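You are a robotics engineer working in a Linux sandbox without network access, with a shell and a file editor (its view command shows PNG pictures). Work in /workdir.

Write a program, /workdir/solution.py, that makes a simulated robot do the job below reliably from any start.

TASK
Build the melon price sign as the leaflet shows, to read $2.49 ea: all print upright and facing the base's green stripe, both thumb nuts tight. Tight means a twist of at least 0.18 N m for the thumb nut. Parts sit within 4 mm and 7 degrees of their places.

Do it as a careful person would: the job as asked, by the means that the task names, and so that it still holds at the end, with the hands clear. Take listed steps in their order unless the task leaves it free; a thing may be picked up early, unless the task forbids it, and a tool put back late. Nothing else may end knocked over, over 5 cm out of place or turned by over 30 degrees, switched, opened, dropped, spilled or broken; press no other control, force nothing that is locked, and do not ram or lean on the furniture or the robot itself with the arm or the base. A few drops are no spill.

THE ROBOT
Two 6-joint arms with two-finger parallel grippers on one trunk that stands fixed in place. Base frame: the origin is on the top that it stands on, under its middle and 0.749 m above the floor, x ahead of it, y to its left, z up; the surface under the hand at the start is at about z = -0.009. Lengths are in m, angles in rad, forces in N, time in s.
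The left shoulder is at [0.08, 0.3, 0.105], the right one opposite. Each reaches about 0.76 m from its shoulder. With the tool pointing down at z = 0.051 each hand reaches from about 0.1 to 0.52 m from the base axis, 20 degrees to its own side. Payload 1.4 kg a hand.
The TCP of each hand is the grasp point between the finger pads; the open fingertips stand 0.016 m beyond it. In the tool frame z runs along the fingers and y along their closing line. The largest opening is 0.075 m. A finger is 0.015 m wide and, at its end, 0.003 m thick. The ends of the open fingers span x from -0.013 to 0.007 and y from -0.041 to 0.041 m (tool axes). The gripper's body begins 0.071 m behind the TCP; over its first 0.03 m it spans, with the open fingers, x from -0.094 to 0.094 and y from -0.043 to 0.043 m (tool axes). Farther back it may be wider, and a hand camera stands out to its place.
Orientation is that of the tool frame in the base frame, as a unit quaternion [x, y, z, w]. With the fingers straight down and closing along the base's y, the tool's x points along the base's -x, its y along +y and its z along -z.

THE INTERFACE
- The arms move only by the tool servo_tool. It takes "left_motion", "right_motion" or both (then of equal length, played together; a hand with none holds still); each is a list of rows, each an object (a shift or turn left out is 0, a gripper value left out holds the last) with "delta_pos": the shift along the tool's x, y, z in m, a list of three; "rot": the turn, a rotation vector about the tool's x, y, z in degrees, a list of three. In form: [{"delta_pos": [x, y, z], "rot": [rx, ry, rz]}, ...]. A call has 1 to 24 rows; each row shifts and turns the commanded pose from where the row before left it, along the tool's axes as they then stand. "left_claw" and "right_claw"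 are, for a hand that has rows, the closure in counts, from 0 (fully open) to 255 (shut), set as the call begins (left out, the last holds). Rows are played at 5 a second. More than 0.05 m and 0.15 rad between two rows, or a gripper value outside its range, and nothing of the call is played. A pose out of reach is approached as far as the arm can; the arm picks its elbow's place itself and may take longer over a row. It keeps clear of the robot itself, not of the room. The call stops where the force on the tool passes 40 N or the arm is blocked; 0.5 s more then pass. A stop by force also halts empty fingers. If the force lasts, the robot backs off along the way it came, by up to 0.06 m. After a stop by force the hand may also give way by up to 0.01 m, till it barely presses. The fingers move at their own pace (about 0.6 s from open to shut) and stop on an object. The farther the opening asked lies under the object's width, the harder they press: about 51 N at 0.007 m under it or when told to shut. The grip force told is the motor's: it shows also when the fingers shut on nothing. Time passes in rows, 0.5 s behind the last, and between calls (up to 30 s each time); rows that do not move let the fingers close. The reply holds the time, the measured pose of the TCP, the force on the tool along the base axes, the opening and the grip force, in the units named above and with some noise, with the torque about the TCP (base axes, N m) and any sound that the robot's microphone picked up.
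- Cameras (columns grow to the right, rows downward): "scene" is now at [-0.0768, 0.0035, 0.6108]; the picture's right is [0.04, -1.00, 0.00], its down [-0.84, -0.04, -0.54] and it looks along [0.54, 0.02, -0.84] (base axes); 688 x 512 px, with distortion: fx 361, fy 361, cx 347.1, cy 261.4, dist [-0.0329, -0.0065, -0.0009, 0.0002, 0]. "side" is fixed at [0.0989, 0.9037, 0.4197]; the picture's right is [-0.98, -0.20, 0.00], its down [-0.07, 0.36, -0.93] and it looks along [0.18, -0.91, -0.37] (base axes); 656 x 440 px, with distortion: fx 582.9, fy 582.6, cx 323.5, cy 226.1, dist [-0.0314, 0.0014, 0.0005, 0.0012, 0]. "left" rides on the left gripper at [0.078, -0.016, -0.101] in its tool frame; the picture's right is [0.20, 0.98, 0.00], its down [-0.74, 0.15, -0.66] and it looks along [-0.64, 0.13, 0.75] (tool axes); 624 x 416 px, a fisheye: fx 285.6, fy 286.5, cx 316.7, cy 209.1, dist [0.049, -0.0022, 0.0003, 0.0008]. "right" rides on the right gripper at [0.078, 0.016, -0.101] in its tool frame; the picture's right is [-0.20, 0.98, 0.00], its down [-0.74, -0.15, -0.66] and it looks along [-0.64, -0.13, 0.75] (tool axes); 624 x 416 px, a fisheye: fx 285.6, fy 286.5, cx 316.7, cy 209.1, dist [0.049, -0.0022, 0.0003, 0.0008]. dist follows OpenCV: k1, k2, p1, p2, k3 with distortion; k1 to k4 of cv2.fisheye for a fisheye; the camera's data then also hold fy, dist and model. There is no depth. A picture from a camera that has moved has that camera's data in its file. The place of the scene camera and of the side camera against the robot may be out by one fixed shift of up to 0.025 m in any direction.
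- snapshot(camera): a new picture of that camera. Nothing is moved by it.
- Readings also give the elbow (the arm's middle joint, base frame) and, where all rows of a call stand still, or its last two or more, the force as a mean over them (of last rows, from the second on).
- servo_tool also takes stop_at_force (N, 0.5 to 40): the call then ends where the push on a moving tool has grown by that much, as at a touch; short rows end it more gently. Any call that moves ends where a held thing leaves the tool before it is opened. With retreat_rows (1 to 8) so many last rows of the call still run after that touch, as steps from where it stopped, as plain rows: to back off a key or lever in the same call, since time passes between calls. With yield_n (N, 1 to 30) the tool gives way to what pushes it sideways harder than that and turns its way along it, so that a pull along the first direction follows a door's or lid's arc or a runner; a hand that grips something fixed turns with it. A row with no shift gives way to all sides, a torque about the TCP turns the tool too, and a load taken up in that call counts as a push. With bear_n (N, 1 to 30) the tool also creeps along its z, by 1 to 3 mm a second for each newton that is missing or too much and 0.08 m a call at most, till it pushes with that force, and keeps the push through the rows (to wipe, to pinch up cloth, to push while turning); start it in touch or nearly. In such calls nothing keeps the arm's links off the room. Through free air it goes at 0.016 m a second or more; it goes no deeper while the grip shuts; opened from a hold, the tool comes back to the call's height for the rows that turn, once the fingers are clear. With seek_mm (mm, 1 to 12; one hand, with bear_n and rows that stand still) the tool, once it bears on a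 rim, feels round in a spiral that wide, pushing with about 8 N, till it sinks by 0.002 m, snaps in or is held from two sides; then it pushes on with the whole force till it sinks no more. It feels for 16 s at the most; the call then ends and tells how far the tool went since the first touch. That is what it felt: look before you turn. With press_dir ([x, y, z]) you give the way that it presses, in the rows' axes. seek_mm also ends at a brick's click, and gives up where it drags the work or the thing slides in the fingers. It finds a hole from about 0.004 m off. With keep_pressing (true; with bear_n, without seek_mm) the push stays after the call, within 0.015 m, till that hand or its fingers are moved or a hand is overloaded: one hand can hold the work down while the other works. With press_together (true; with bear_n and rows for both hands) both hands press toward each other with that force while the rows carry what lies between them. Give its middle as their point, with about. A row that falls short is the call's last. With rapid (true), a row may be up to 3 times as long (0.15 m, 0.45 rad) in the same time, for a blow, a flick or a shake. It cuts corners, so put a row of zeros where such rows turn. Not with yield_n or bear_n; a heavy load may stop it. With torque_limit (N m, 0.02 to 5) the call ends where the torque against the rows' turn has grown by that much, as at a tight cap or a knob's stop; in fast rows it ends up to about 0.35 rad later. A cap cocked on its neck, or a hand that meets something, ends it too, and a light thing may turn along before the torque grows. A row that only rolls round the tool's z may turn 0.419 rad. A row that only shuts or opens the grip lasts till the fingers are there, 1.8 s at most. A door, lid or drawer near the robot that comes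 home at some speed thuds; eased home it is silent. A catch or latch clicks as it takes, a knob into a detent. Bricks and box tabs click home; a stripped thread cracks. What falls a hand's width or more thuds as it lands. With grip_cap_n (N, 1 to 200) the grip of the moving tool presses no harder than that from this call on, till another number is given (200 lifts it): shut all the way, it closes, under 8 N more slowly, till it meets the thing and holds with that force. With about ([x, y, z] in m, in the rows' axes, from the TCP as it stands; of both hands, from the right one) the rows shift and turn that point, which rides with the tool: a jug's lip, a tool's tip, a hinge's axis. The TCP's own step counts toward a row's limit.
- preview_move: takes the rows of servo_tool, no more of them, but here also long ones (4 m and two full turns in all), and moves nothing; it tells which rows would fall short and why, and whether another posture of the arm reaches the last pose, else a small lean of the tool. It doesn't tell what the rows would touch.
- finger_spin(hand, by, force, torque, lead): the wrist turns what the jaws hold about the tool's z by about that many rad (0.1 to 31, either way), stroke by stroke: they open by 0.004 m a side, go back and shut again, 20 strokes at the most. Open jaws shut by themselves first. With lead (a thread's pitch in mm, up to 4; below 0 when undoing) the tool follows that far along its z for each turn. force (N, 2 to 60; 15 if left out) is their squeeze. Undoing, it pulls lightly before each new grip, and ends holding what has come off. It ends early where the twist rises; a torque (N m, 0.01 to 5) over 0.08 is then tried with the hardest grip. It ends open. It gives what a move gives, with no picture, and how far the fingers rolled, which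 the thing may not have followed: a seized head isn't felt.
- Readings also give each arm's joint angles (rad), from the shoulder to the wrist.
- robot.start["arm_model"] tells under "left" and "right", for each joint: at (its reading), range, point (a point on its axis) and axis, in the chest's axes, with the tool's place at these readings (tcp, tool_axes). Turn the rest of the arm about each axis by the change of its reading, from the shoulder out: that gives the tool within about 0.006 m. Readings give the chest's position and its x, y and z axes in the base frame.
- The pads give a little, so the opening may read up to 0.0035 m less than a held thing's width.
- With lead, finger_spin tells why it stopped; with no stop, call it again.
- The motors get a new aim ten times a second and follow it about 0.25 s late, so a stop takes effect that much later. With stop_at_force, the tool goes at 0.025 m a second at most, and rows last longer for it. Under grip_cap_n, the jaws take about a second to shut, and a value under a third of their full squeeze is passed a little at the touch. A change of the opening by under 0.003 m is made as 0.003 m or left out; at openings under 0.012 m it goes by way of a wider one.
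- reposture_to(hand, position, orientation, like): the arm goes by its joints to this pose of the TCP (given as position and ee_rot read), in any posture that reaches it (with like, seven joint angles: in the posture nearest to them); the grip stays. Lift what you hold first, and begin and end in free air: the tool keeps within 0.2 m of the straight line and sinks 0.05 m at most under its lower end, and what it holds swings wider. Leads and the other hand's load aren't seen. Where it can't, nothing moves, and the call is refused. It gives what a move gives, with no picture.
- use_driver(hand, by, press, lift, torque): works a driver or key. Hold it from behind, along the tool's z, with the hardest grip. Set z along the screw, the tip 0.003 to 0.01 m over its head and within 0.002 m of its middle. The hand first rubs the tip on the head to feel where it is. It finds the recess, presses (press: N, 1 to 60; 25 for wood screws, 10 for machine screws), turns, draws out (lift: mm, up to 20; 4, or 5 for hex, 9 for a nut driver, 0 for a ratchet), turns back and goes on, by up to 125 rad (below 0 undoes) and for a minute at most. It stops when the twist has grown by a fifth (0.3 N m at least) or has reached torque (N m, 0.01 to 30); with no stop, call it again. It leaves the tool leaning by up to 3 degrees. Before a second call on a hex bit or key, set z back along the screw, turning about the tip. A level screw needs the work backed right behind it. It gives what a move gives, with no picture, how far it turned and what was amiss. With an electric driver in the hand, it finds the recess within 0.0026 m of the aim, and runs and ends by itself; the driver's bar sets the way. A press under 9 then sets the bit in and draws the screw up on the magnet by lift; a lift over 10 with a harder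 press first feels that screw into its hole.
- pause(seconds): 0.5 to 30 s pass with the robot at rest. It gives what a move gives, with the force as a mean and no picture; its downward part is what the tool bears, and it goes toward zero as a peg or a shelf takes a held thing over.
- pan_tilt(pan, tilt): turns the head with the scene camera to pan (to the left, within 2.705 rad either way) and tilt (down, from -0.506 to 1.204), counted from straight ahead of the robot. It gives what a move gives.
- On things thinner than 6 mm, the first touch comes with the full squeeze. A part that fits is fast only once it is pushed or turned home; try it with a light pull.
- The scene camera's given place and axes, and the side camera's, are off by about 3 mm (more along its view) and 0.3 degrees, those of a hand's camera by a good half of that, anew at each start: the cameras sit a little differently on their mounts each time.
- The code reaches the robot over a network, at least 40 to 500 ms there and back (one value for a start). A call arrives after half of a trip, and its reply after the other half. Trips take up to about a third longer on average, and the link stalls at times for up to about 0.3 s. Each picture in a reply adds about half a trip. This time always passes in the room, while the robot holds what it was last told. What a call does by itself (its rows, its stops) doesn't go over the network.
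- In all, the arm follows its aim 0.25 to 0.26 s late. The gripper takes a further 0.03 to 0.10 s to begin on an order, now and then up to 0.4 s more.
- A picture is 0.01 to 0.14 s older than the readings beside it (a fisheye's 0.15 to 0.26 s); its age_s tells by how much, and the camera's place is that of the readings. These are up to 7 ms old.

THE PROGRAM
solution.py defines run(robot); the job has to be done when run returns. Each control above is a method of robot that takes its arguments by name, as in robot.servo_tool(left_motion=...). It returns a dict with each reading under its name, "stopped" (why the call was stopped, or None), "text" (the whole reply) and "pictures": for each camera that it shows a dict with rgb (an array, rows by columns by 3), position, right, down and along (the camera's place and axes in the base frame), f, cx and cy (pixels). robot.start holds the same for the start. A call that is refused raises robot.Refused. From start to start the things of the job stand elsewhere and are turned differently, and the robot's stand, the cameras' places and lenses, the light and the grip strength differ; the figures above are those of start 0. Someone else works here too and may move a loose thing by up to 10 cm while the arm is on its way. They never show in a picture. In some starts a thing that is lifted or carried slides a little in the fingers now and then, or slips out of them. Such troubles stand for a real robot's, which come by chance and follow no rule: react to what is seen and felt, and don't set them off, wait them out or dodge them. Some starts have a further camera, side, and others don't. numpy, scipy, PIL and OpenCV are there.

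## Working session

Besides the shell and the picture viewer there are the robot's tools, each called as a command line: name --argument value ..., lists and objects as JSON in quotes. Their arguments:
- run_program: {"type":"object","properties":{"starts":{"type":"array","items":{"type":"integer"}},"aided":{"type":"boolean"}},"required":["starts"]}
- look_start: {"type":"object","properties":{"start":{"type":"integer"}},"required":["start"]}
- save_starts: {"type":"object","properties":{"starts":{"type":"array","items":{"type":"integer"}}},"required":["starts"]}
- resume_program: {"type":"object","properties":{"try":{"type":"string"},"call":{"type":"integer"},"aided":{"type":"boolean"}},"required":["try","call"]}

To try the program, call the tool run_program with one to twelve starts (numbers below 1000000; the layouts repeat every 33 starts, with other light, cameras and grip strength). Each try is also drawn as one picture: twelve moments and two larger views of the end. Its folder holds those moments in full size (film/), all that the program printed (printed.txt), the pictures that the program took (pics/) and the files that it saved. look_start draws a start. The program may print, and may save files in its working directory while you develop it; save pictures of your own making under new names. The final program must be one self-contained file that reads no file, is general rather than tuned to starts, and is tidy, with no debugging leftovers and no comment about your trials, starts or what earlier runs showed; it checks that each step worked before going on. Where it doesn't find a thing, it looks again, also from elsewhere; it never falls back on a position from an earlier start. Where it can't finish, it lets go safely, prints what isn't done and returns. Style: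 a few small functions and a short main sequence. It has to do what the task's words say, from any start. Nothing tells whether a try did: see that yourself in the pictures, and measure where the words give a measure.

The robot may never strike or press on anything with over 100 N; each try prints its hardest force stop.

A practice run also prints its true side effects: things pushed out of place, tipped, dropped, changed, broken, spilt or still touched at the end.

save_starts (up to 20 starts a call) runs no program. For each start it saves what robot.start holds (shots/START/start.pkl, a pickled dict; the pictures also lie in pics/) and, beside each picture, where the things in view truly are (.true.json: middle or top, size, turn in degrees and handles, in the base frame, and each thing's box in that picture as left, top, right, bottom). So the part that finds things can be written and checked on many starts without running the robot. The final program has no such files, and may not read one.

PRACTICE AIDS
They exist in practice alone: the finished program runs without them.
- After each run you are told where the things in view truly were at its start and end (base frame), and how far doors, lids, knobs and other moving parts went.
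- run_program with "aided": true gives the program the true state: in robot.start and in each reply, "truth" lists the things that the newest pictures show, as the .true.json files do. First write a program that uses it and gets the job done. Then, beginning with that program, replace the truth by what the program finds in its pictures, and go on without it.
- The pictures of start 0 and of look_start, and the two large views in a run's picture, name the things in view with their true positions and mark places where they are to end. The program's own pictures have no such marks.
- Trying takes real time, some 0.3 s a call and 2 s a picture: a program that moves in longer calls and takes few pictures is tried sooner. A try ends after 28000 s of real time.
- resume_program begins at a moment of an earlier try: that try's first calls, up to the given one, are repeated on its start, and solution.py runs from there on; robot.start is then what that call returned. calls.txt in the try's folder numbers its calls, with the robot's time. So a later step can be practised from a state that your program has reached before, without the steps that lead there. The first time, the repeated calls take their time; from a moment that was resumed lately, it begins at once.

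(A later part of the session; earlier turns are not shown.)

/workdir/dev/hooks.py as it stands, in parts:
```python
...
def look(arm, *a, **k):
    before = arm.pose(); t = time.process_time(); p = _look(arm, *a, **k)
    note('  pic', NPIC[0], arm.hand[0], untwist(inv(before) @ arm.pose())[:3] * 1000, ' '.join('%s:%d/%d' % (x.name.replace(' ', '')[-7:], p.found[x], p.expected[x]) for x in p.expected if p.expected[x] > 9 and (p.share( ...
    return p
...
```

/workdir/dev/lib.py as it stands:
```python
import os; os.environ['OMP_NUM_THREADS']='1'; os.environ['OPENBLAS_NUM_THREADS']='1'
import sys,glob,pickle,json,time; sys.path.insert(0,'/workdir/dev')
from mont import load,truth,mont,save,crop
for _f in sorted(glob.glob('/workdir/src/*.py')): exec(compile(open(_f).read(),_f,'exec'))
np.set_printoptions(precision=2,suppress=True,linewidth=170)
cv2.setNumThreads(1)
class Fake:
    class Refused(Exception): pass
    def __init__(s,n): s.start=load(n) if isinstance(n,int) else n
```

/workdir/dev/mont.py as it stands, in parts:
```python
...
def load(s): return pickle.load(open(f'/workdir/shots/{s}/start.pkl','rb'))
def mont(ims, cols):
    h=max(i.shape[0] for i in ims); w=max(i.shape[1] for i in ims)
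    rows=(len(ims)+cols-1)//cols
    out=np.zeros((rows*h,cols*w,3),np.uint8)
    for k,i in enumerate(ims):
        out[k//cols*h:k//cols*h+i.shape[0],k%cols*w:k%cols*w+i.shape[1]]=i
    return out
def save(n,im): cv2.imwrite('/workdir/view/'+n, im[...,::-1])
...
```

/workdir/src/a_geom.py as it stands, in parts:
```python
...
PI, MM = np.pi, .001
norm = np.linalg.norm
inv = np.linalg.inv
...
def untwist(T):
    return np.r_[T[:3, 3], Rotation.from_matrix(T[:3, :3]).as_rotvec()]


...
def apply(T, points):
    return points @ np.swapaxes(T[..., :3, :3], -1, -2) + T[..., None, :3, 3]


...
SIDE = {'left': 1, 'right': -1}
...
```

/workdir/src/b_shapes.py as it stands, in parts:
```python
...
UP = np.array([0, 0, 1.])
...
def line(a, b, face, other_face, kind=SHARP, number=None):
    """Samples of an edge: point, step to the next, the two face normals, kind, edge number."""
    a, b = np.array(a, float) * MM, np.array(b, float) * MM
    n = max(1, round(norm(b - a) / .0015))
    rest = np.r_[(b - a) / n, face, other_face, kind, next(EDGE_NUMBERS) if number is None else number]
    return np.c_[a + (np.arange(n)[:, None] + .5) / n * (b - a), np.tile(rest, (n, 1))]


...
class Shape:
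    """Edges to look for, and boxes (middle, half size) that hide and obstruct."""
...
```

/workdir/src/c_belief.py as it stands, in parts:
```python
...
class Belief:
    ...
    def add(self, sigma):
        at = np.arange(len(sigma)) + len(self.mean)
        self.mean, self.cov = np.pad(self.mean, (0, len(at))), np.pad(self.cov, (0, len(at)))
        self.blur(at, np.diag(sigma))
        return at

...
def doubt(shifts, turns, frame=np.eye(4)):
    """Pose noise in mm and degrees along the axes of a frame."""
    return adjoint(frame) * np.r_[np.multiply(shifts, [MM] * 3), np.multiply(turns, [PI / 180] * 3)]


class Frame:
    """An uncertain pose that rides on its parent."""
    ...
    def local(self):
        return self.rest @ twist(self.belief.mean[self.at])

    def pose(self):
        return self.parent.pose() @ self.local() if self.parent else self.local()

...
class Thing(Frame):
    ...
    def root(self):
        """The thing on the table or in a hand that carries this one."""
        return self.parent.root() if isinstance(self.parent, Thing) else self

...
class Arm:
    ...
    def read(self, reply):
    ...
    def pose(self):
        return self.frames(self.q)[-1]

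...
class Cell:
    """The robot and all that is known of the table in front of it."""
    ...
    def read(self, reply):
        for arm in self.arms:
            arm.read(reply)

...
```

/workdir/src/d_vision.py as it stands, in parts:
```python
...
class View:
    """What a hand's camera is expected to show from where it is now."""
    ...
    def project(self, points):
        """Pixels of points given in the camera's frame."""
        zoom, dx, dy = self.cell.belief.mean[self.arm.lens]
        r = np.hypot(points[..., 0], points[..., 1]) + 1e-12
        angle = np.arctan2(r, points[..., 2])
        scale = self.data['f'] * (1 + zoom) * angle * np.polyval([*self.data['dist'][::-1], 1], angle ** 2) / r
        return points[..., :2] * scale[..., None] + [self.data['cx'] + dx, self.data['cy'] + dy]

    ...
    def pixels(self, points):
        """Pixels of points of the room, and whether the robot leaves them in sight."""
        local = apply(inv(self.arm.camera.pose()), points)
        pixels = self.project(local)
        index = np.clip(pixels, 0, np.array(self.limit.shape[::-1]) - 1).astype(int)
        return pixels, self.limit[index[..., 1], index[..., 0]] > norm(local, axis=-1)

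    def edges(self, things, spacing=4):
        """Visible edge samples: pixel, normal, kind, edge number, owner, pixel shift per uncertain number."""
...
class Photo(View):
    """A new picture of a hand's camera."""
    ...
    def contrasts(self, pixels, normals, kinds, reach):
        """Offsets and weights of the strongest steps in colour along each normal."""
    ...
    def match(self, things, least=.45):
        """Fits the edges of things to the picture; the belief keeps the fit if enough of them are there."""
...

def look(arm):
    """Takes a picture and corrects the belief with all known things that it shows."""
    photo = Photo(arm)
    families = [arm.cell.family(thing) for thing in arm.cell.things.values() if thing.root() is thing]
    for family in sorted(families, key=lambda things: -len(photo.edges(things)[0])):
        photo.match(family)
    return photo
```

```bash
cd /workdir; ls runs/011_start20 runs/011_start20/pics | head -20; cut -c1-170 runs/011_start20/log.txt | head -130
```

```text
runs/011_start20:
calls.txt
film
film.png
log.txt
pics
printed.txt
shots.pkl
solution.py
start.pkl

runs/011_start20/pics:
000_left.json
000_left.png
000_right.json
000_right.png
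000_scene.json
000_scene.png
000_side.json
000_side.png
  10   pic 1 l [-4.5  1.6  4. ] base:17/19
  13   pic 2 l [-1.8 -1.7  0.3] base:93/101
  16   pic 3 l [-1.1 -0.5  0.3] base:227/253
  21   pic 4 l [-0.2  2.8 -1.4] base:236/244
  25   pic 5 l [0.  0.1 0. ] 
  30   pic 6 l [-0.3  0.2  0.6] 
  33   pic 7 l [-0.5 -0.   0.1] base:30/30
  41   pic 8 r [ 0.9 -3.9 -0.8] base:21/21
  44   pic 9 r [ 0.1  3.5 -2.3] base:149/154
  47   pic 10 r [-1.4 -0.1  0. ] base:241/243
  52   pic 11 r [ 0.7  1.3 -1.4] base:138/138
  56   pic 12 r [-0.2 -0.3 -0. ] 
  61   pic 13 r [-0.1  0.2  0.3] 
  64   pic 14 r [0.2 0.5 0.2] base:125/128
  68 None
  68 PLAN tile $ call 46 [('left', [0.0, 0.057], -5)] 0.07
  74   pic 15 l [0.2 0.3 0.4] base:42/60
  75   pic 16 l [-0.  -0.   0.1] base:44/57
  77   pic 17 l [ 0.  -0.3  1. ] base:17/36
  84   pic 18 l [-0.2  0.6  0.2] tile7:4/11 tile$:42/45
  84 PLAN tile $ call 61 [('left', [0.0, 0.056], -4)] 0.05
  90   pic 19 l [ 0.6  1.2 -0.1] base:191/206 tile$:44/45
  90 line [-9.3  0.1 21.8 -9.3  0.6 21.2]
  94   pic 20 l [-0.4 -0.3  0.2] base:206/228 tile$:44/45
  94 line [ 0.5  0.1 14.6  0.5  0.2 14.5]
  98   pic 21 l [-0.4 -0.2  0.1] base:192/226 tile$:45/45
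  98 line [-0.3 -1.  14.9 -0.3 -1.  14.7]
 101   pic 22 l [-0.3 -0.1 -0.1] base:199/229 tile$:45/46
 101 line [ 1.  -0.3 15.4  1.  -0.3 15.4]
 105   pic 23 l [-0.7 -0.4 -0. ] base:204/229 tile$:44/46
 105 line [ 0.8 -0.5 13.6  0.8 -0.5 13.7]
 109   pic 24 l [-0.2  0.1  0. ] base:202/230 tile$:44/46
 109 line [ 1.3  0.1 15.4  1.3  0.2 15.4]
 112   pic 25 l [-0.1 -0.   0.1] base:197/227 tile$:44/46
 112 line [ 0.2 -0.7 14.3  0.2 -0.7 14.2]
 116   pic 26 l [ 0.1 -0.   0. ] base:195/228 tile$:44/46
 116 line [ 0.1 -0.5 14.3  0.1 -0.6 14.2]
 117 down 2.00 [ 0.4  0.2 12.1  0.4  0.3 12.1] [1.8, -3.0, 1.5]
 118 down 2.00 [ 0.8  0.4  9.8  0.8  0.5 10. ] [0.6, -1.9, 1.1]
 119 down 2.00 [0.9 0.6 9.5 0.9 0.6 9.7] [0.7, -0.9, 1.0]
 120 down 4.00 [0.7 0.6 8.4 0.7 0.6 8.6] [0.1, -0.6, 1.3]
 120 down 6.00 [0.8 0.7 6.2 0.8 0.7 6.4] [0.9, -0.1, 1.2]
 121   pic 27 l [ 0.3 -0.4  0.8] base:190/232 tile$:40/46
 121 end [0.1 0.5 5.3 0.1 0.6 5.3]
 124   pic 28 l [-0.2 -0.3 -0.2] base:198/227 tile$:46/47
 124 line [ 0.2 -0.  15.6  0.2 -0.1 15.7]
 125 down 2.00 [ 0.7  0.9 14.8  0.7  0.7 15. ] [0.4, -1.5, 0.5]
 126 down 4.00 [-0.3 -0.3 11.1 -0.3 -0.4 11.2] [-0.8, 0.2, -0.1]
 126 down 4.00 [0.4 0.5 9.5 0.4 0.5 9.6] [0.8, -0.3, 1.6]
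 127 down 6.00 [0.2 0.4 4.5 0.2 0.4 4.7] [0.7, -1.7, 1.7]
 128 down 6.00 [0.4 0.7 2.  0.4 0.7 2.2] [-1.1, 0.3, 1.0]
 129 down 4.00 [0.4 0.5 1.5 0.4 0.5 1.7] [-0.7, 0.8, 0.4]
 129 down 6.00 [0.6 0.7 0.2 0.6 0.7 0.3] [-1.0, 0.7, 3.3]
 130   pic 29 l [-0.2 -0.1 -0.5] base:204/234 tile$:40/45
 130 end [1.8 0.8 0.7 1.8 0.8 1.4]
 135   pic 30 l [-0.3 -0.4  0.1] base:206/249 mepanel:7/15
 135 sits [ 0.4  0.5 -0.   0.4  0.6  0. ]
 135 PLAN tile 2. call 122 [('left', [0.0, 0.057], -5)] 0.06
 138   pic 31 l [-0.1 -0.2  0.2] base:54/63
 141   pic 32 l [-0.3 -0.2 -0.1] base:50/61
 143   pic 33 l [0.2 0.  0.2] post1:9/29 base:40/55
 150   pic 34 l [-0.1  0.3 -0.1] tile2.:43/44
 150 PLAN tile 2. call 139 [('left', [-0.0, 0.057], -4)] 0.04
 154   pic 35 l [-0.5 -0.8 -0. ] base:133/155 tile2.:37/42
 154 line [-4.  -3.8 22.8 -4.  -3.3 23. ]
 158   pic 36 l [ 0.4 -0.5 -0.1] base:132/153 tile2.:31/34
 158 line [-1.8 -4.2 16.  -1.8 -4.1 15.8]
 162   pic 37 l [ 0.  -0.4 -0.1] base:133/154 tile2.:32/35
 162 line [-1.8 -4.1 15.9 -1.8 -4.1 15.7]
 165   pic 38 l [ 0.1 -0.1 -0.2] base:133/155 tile2.:32/35
 165 line [-1.6 -4.  15.8 -1.6 -4.  15.6]
 169   pic 39 l [-0.1 -0.2  0.1] base:133/155 tile2.:32/35
 169 line [-1.6 -4.1 16.  -1.6 -4.1 15.8]
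 173   pic 40 l [-0.  -0.3 -0.2] base:132/153 tile2.:32/35
 173 line [-1.6 -4.1 15.9 -1.6 -4.1 15.6]
 176   pic 41 l [ 0.2 -0.3 -0. ] base:132/154 tile2.:33/36
 176 line [-1.6 -4.1 15.9 -1.6 -4.2 15.6]
 180   pic 42 l [ 0.3  0.  -0.1] base:133/155 tile2.:32/36
 180 line [-1.6 -4.1 15.9 -1.6 -4.1 15.7]
 184 down 2.00 [-1.7 -4.  15.7 -1.7 -4.  15.5] [-2.6, -0.2, 4.7]
 184 down 4.00 [-1.7 -3.8 15.7 -1.7 -3.8 15.5] [-1.2, -3.8, 9.9]
 185 down 6.00 [-1.8 -3.7 15.3 -1.8 -3.8 15.2] [-0.2, -3.0, 10.6]
 186   pic 43 l [ 0.2 -0.2 -0.4] base:134/155 tile2.:33/37
 186 end [-1.5 -4.  15.8 -1.5 -4.1 15.8]
 188   pic 44 l [0.3 0.1 0.1] base:135/156 tile2.:32/35
 188 line [-1.5 -4.  16.1 -1.5 -4.1 16. ]
 192   pic 45 l [ 0.3 -0.1  0. ] base:133/155 tile2.:33/36
 192 line [-1.4 -4.1 16.3 -1.4 -4.1 16.2]
 196   pic 46 l [ 0.2 -0.  -0.1] base:133/155 tile2.:33/36
 196 line [-1.4 -4.  16.4 -1.4 -4.  16.3]
 200   pic 47 l [ 0.1  0.  -0.2] base:133/156 tile2.:33/35
 200 line [-1.5 -4.  16.4 -1.5 -4.  16.3]
 203   pic 48 l [ 0.2 -0.  -0.1] base:133/154 tile2.:34/36
 203 line [-1.5 -4.  16.4 -1.5 -4.1 16.4]
 207   pic 49 l [ 0.2 -0.1 -0.1] base:133/154 tile2.:34/36
 207 line [-1.4 -4.  16.5 -1.4 -4.  16.5]
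 210   pic 50 l [ 0.   0.2 -0.1] base:134/157 tile2.:33/36
 210 line [-1.5 -4.  16.7 -1.5 -3.9 16.7]
 214   pic 51 l [ 0.1  0.1 -0.2] base:135/158 tile2.:33/36
 214 line [-1.5 -4.  16.8 -1.5 -3.9 16.8]
 218 down 2.00 [-1.6 -3.8 16.9 -1.6 -3.8 16.8] [-2.5, 1.2, 7.3]
 218 down 4.00 [-1.6 -3.9 16.8 -1.6 -3.9 16.7] [-1.3, -0.8, 8.9]
 219 down 6.00 [-1.6 -3.9 16.8 -1.6 -3.9 16.7] [0.8, -1.8, 11.4]
 220   pic 52 l [ 0.2 -0.1 -0. ] base:135/158 tile2.:35/36
 220 end [-1.3 -3.9 16.9 -1.3 -4.  17. ]
 222   pic 53 l [0.1 0.1 0.1] base:135/158 tile2.:36/37
 222 line [-1.2 -3.9 17.1 -1.2 -4.  17.1]
 226   pic 54 l [ 0.1 -0.5 -0.1] base:137/158 tile2.:36/37
 226 line [-1.4 -4.  17.1 -1.4 -3.9 17.1]
 230   pic 55 l [ 0.1 -0.1 -0. ] base:137/159 tile2.:36/37
 230 line [-1.4 -4.  17.2 -1.4 -4.  17.2]
 233   pic 56 l [ 0.  -0.1 -0. ] base:134/159 tile2.:35/36
 233 line [-1.4 -3.9 17.4 -1.4 -4.  17.4]
 237   pic 57 l [-0.1 -0.2 -0.2] base:137/159 tile2.:36/37
 237 line [-1.4 -4.  17.4 -1.4 -4.  17.4]
 241   pic 58 l [ 0.  -0.3 -0.1] base:137/158 tile2.:34/37
 241 line [-1.5 -4.  17.6 -1.5 -4.  17.5]
 244   pic 59 l [-0.  -0.2 -0.1] base:139/160 tile2.:35/37
 244 line [-1.5 -4.  17.6 -1.5 -4.  17.5]
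 248   pic 60 l [-0.  -0.3 -0.1] base:136/159 tile2.:35/37
 248 line [-1.6 -4.  17.7 -1.6 -4.  17.6]
 251 down 2.00 [-1.7 -3.7 17.6 -1.7 -3.7 17.5] [-0.9, -1.2, 9.3]
 252 down 4.00 [-1.8 -3.7 17.4 -1.8 -3.7 17.4] [0.0, -2.0, 10.8]
 253 down 6.00 [-1.9 -3.7 17.2 -1.9 -3.8 17.2] [1.4, -3.7, 12.5]
 254   pic 61 l [-0.2 -0.5 -0.3] base:137/160 tile2.:36/38
 254 end [-1.7 -4.  17.5 -1.7 -4.1 17.5]
 256   pic 62 l [ 0.  -0.3 -0.1] base:139/162 tile2.:37/39
 256 line [-1.7 -4.  17.6 -1.7 -4.1 17.6]
 260   pic 63 l [-0.1 -0.3 -0.2] base:139/161 tile2.:36/38
 260 line [-1.8 -4.1 17.8 -1.8 -4.1 17.6]
```

```bash
cd /workdir; wc -l src/* dev/hooks.py; ls runs/011_start20/pics | sed -n '9,14p;$p'; cat >> dev/lib.py <<'E'
def shots(run):
    d=glob.glob(f'/workdir/runs/{run}')[0];out=[]
    with open(d+'/shots.pkl','rb') as f:
        while f.peek(1): out.append(pickle.load(f))
    files=sorted((x for x in glob.glob(d+'/pics/*.png') if not os.path.basename(x).startswith('000')),key=lambda x:int(os.path.basename(x).split('_')[0]))[-len(out):]
    return pickle.load(open(d+'/start.pkl','rb')),[o+(f,) for o,f in zip(out,files)]
def thaw(start,st):
    cell=Cell(Fake(start));by={a.hand:a for a in cell.arms};by['table']=cell.table
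    for n,s,p,rest,at in st['things']: by[n]=Thing(cell,n,globals()[s],None,rest,doubt(0,0));by[n].at=at
    for n,s,p,rest,at in st['things']: by[n].parent=by[p]
    for a,d in zip(cell.arms,st['arms']): a.__dict__.update(d);a.camera.rest=d['mount']
    cell.belief.mean,cell.belief.cov=st['mean'].copy(),st['cov'].astype(float)
    return cell
def photo_of(cell,hand,file):
    arm=cell.arms[hand=='right'];cell.robot.pause=lambda **k:None;rd=cell.read;cell.read=lambda r:None
    cell.robot.snapshot=lambda camera:{'pictures':{camera:{'rgb':cv2.imread(file)[...,::-1].copy()}}}
    p=Photo(arm);cell.read=rd;return p
def overlay(p,k=2,mask=True):
    im=(255*(p.rgb/255.)**.7).astype(np.uint8)
    im=cv2.resize(im,None,fx=k,fy=k,interpolation=cv2.INTER_CUBIC)
    if mask: cv2.drawContours(im,[c*k for c in cv2.findContours((p.limit>5).astype(np.uint8),1,1)[0]],-1,(0,0,255))
    if p.cell.things:
        for u in p.edges(list(p.cell.things.values()))[0]:
            x,y=((u+.5)*k-.5).round().astype(int);im[y:y+1+(k>2),x:x+1+(k>2)]=(255,0,255)
    return im
E
cat > dev/show.py <<'E'
from lib import *
# show.py run k cols pics... ; k>2 crops round the tool
run,k,cols=sys.argv[1],int(sys.argv[2]),int(sys.argv[3]);start,S=shots(run);ims=[]
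for a in sys.argv[4:]:
    n,*name=a.split(':');h,st,tr,f=S[int(n)-1];cell=thaw(start,st);p=photo_of(cell,h,f)
    if not os.environ.get('PRE'):
        _P=Photo;Photo=lambda arm:p;look(p.arm);Photo=_P
    im=overlay(p,k)
    if k>2:
        X=p.arm.pose()@[0,0,.035,1] if not name else cell.things[name[0]].pose()@[*(np.array(eval(name[1]))/1000 if len(name)>1 else (0,0,0)),1]
        u=p.pixels(X[None,:3])[0][0]*k;im=cv2.getRectSubPix(im,(560,480),(int(u[0])-.5,int(u[1])-.5))
    im=im[::-1,::-1].copy();cv2.putText(im,n+h[0],(5,20),0,.7,(255,0,0),2);ims.append(im)
save('g.png',mont(ims,cols))
E
cd dev; python3 show.py 011_start20 3 3 17 28 29 30 35 37
```

```text
   97 src/a_geom.py
  132 src/b_shapes.py
  200 src/c_belief.py
  173 src/d_vision.py
  118 src/e_motion.py
  116 src/f_plan.py
  161 src/h_task.py
   73 dev/hooks.py
 1070 total
006_left.json
006_left.png
010_left.json
010_left.png
013_left.json
013_left.png
356_left.pngTraceback (most recent call last):
  File "/workdir/dev/show.py", line 7, in <module>
    _P=Photo;Photo=lambda arm:p;look(p.arm);Photo=_P
                                ~~~~^^^^^^^
  File "/workdir/src/d_vision.py", line 169, in look
    photo = Photo(arm)
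  File "/workdir/src/d_vision.py", line 106, in __init__
    arm.cell.read(arm.cell.robot.pause(seconds=.5))
    ~~~~~~~~~~~~~^^^^^^^^^^^^^^^^^^^^^^^^^^^^^^^^^^
  File "/workdir/src/c_belief.py", line 197, in read
    arm.read(reply)
    ~~~~~~~~^^^^^^^
  File "/workdir/src/c_belief.py", line 108, in read
    a, s = reply[self.hand + '_joint angles'], SIDE[self.hand]
           ~~~~~^^^^^^^^^^^^^^^^^^^^^^^^^^^^^
TypeError: 'NoneType' object is not subscriptable
```

View /workdir/view/g.png

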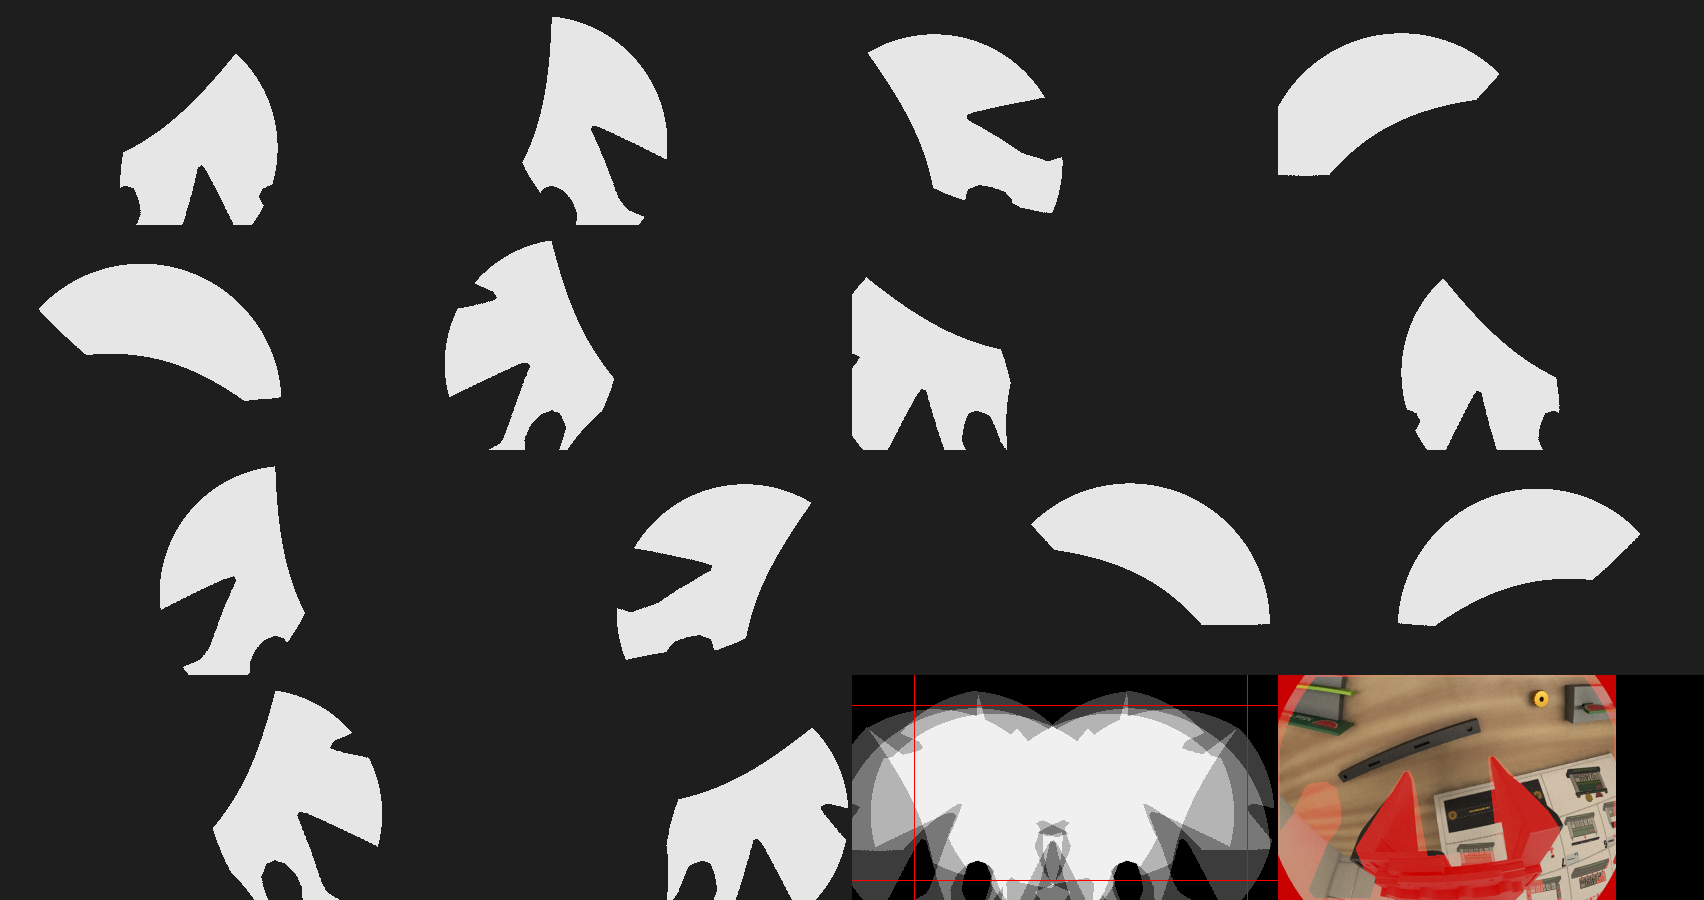

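```bash
cd /workdir; python3 - <<'E'
s=open('src/d_vision.py').read()
s=s[:s.index("\n\ndef look(arm)")]+'''
    def match_all(self):
        families = [self.cell.family(thing) for thing in self.cell.things.values() if thing.root() is thing]
        for family in sorted(families, key=lambda things: -len(self.edges(things)[0])):
            self.match(family)
        return self


def look(arm):
    """Takes a picture and corrects the belief with all known things that it shows."""
    return Photo(arm).match_all()
'''
open('src/d_vision.py','w').write(s)
s=open('dev/show.py').read().replace("_P=Photo;Photo=lambda arm:p;look(p.arm);Photo=_P","p.match_all()").replace("from lib import *","from lib import *\nos.system('rm -f /workdir/view/g.png')")
open('dev/show.py','w').write(s)
E
cd dev; python3 show.py 011_start20 3 3 17 28 29 30 35 37
```

```text
(no output)
```

View /workdir/view/g.png

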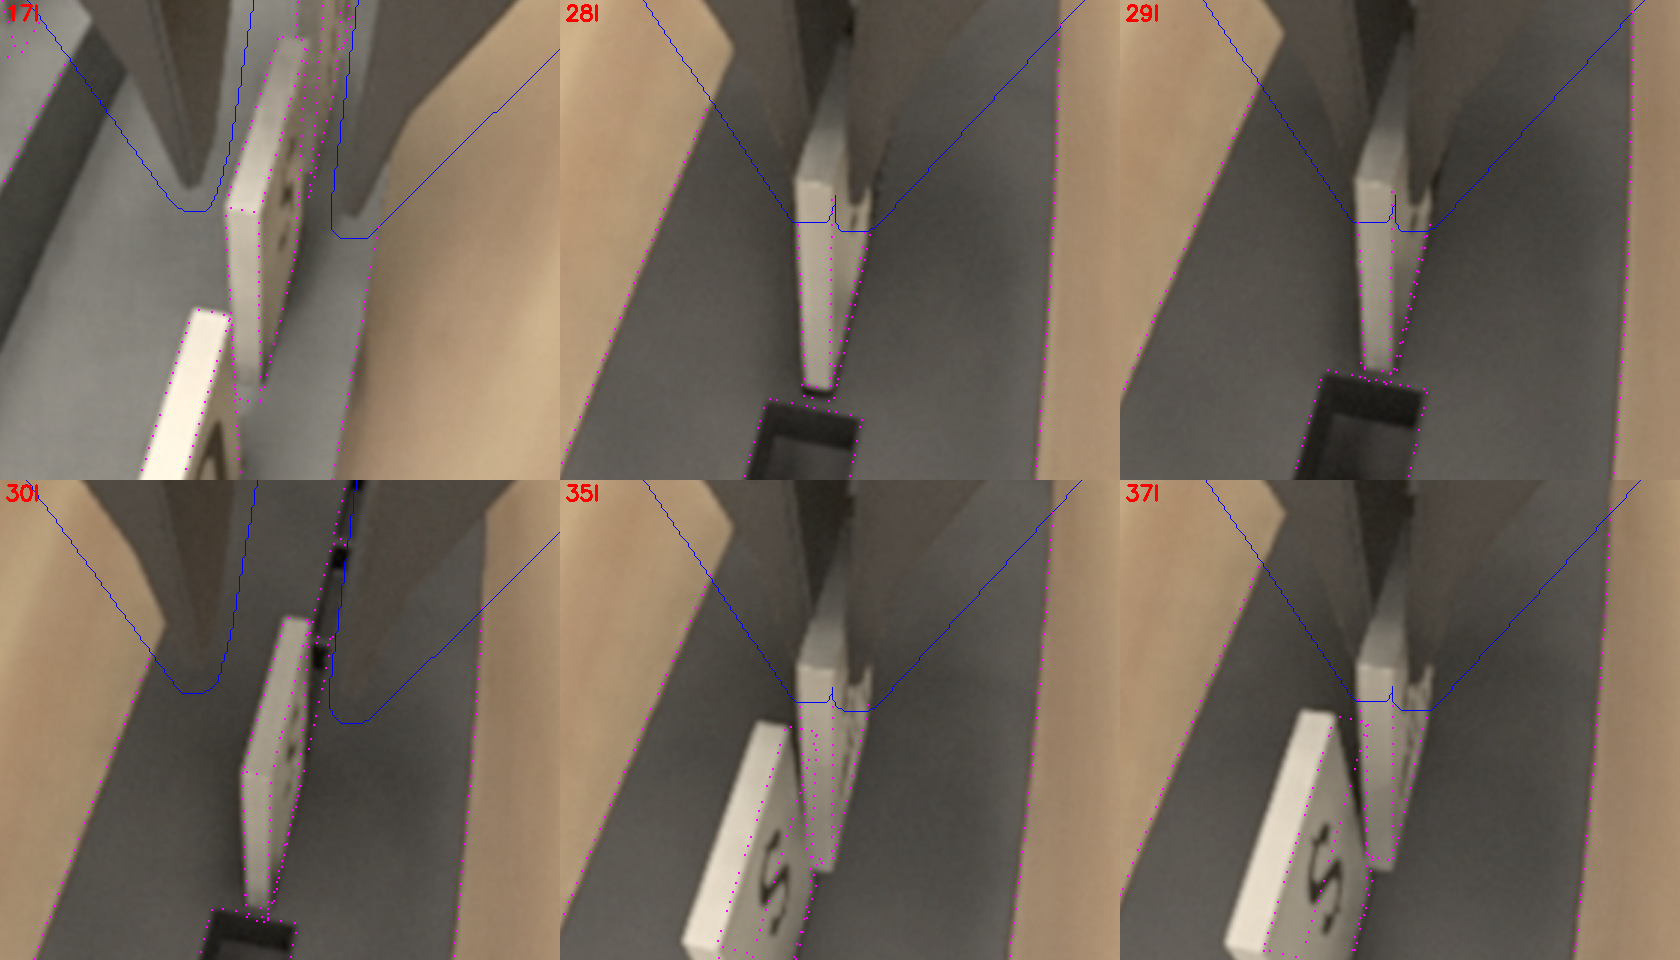

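```bash
cd /workdir/dev; cat > fing.py <<'E'
from lib import *
ims=[]
for h in SIDE:
    cell=Cell(Fake(0));arm=cell.arms[h=='right'];v=View(arm);C=arm.camera.local()
    M=np.median([load(s)['pictures'][h]['rgb'] for s in range(40)],0).astype(np.uint8)
    y,z=np.meshgrid(np.arange(-80,80,.18),np.arange(-60,25,.18));X=np.stack([0*y+7,y,z],-1)*MM
    u=v.project(apply(inv(C),X)).astype(np.float32);im=(255*(cv2.remap(M,u,None,cv2.INTER_CUBIC)/255.)**.6).astype(np.uint8)
    for x in (-37.5,37.5,-47.5,47.5,-57.5,57.5,-67.5,67.5): im[::4,int((x+80)/.18)]=(255,0,0)
    for x in range(-54,25,10): im[int((x+60)/.18),::4]=(255,0,0);cv2.putText(im,str(x),(0,int((x+60)/.18)),0,.4,(0,0,255))
    ims.append(im)
save('g.png',mont(ims,2))
E
python3 fing.py
```

```text
(no output)
```

View /workdir/view/g.png

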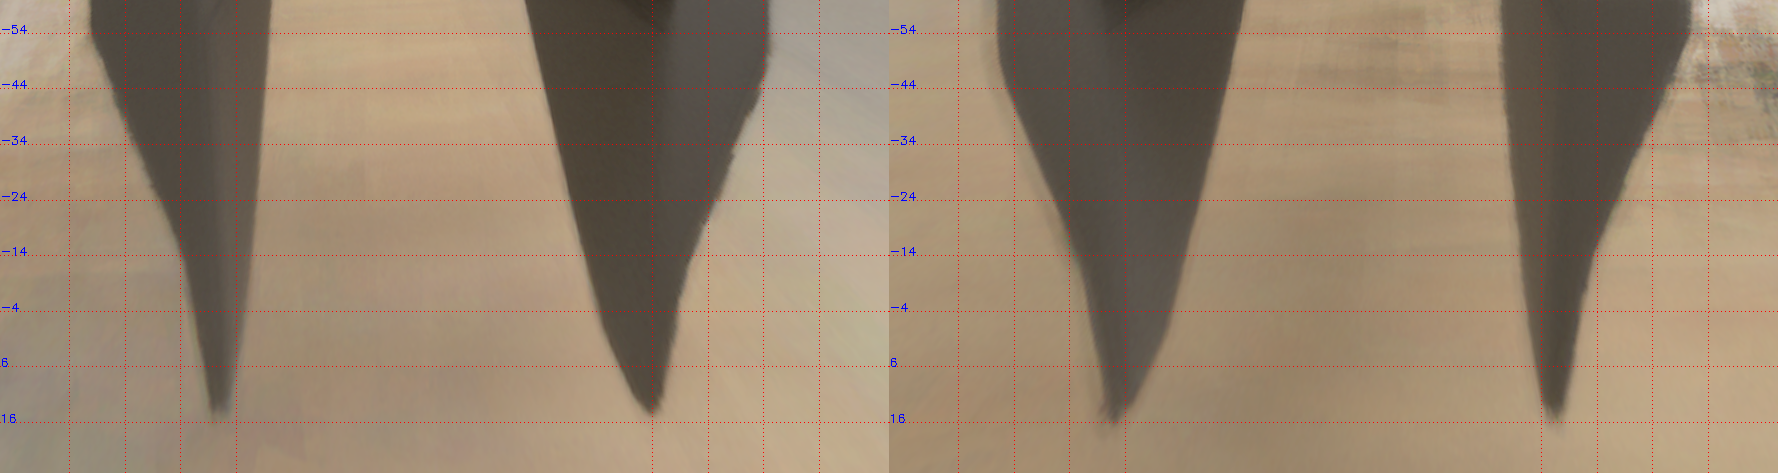

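```bash
cd /workdir/dev; cat > fing.py <<'E'
from lib import *
for k,h in enumerate(SIDE):
    M=np.array([untwist(Cell(Fake(s)).arms[k].camera.local()) for s in range(40)])*1000;print(M.mean(0),M.std(0),M[0])
ims=[]
for k,h in enumerate(SIDE):
  for s in range(1,9):
    cell=Cell(Fake(s));arm=cell.arms[k];v=View(arm);C=arm.camera.local()
    y,z=np.meshgrid(np.r_[-50:-30:.2,30:50:.2],np.arange(-10,25,.2));X=np.stack([0*y+7,y,z],-1)*MM
    u=v.project(apply(inv(C),X)).astype(np.float32);im=(255*(cv2.remap(load(s)['pictures'][h]['rgb'],u,None,cv2.INTER_CUBIC)/255.)**.6).astype(np.uint8)
    im[::4,[62,137]]=(255,0,0);im[130,::4]=(255,0,0);im[:,0]=0;ims.append(im)
save('g.png',mont(ims,8))
E
python3 fing.py
```

```text
[  78.12  -17.54 -100.83 -599.3  -487.95 1303.73] [0.25 0.17 0.23 1.41 1.49 1.37] [  78.2   -17.59 -100.63 -600.54 -487.86 1304.06]
[  78.8    16.58 -101.02 -515.27 -633.04 1690.3 ] [0.19 0.15 0.2  1.59 1.54 1.22] [  78.91   16.67 -101.18 -516.22 -633.4  1690.72]
```

View /workdir/view/g.png

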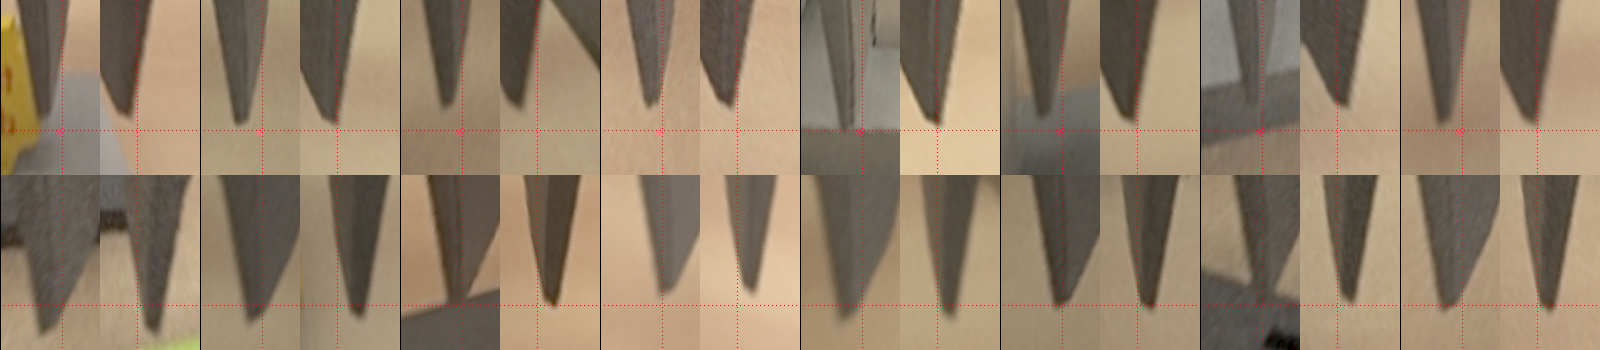

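```bash
cd /workdir/dev; cat > fing.py <<'E'
from lib import *
def shape(P):
    path=[(7,P[0],-45),(7,P[1],-15),(7,P[2],16),(7,0,16),(P[3],0,16),(P[4],P[6],-6),(P[5],P[7],-30)]
    return Shape([line(*(np.add(c,(0,37.5,0))*(1,s,1) for c in ab),UP,-UP,number=i) for s in(1,-1) for i,ab in enumerate(zip(path,path[1:]))],[])
P=np.array([22,9.5,3,-4,-25,-49,1,2.])
ph=[]
for s in range(0,40):
    for k,h in enumerate(SIDE):
        cell=Cell(Fake(s));p=photo_of(cell,h,glob.glob(f'/workdir/shots/{s}/pics/*{h}.png')[0]);p.rgb=load(s)['pictures'][h]['rgb'];p.limit[:]=9
        p.light=cv2.GaussianBlur(255*(p.rgb.astype(np.float32)/255)**2.2,(0,0),.6)
        f=Frame(cell.belief,p.arm,np.eye(4),doubt(0,0));ph.append((p,f,cell.belief.mean,cell.belief.cov))
for it in range(4):
    HH=np.diag(1/np.array([2,2,.3,3,3,3,1,1.])**2);g=0;sh=[];mu=[];rs=[]
    for p,f,m,c in ph:
        b=p.cell.belief;b.mean,b.cov=m,c;f.shape=S=shape(P);sh.append(p.match([f]));mu.append(b.mean[p.arm.camera.at]*1000)
        u,n,kd,num,_,H=p.edges([f]);o,w=p.contrasts(u,n,kd,2);o,w=o[:,0],w[:,0]*(abs(o[:,0])<1.6)
        allu=p.pixels(apply(f.pose(),S.edges[:,:3]))[0];i=norm(u[:,None]-allu,axis=2).argmin(1)
        J=np.stack([((p.pixels(apply(f.pose(),shape(P+e*1e-4).edges[i,:3]))[0]-u)*n).sum(1)*1e4 for e in np.eye(8)],1)
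        R=inv(H@c@H.T+np.diag(.5/(w+1e-4)));HH=HH+J.T@R@J;g=g+J.T@R@(o+H@(b.mean-m));rs.append(np.sqrt((o*o*w).sum()/w.sum()))
    P=P+inv(HH)@g;mu=np.array(mu);print(P,np.mean(sh),min(sh),np.mean(rs),mu[::2].mean(0),mu[1::2].mean(0),mu[::2].std(0))
print(np.sqrt(np.diag(b.cov))[p.arm.camera.at]*1000)
E
python3 fing.py
```

```text
[ 21.73   8.94   2.55  -4.82 -24.13 -45.67   0.43   2.04] 0.9274692536807819 0.7571428571428571 0.5046657492622122 [ 1.32 -0.27  0.02  1.49  1.69  1.26] [ 0.06  0.15  0.35  1.37 -0.05 -0.98] [0.97 1.02 1.89 0.97 0.95 1.68]
[ 21.66   8.86   2.52  -4.88 -23.84 -45.72   0.34   1.97] 0.9546204091823579 0.8043478260869565 0.29031111263533893 [ 1.35 -0.15  0.5   0.94  1.51  0.92] [ 0.    0.26  0.83  0.77  0.24 -0.79] [0.97 1.03 1.88 0.87 0.92 1.78]
[ 21.65   8.86   2.52  -4.89 -23.84 -45.71   0.33   1.97] 0.9539954102441708 0.8115942028985508 0.28957232340118094 [ 1.34 -0.1   0.61  1.18  1.57  0.85] [ 0.01  0.32  0.93  1.04  0.19 -0.76] [0.97 1.02 1.88 0.86 0.93 1.73]
[ 21.65   8.85   2.52  -4.9  -23.83 -45.7    0.33   1.96] 0.953802789517972 0.8115942028985508 0.28923909843774737 [ 1.34 -0.09  0.62  1.2   1.57  0.85] [ 0.01  0.33  0.94  1.07  0.2  -0.77] [0.97 1.03 1.88 0.85 0.92 1.73]
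[0.52 0.42 0.5  2.86 3.06 1.81]
```

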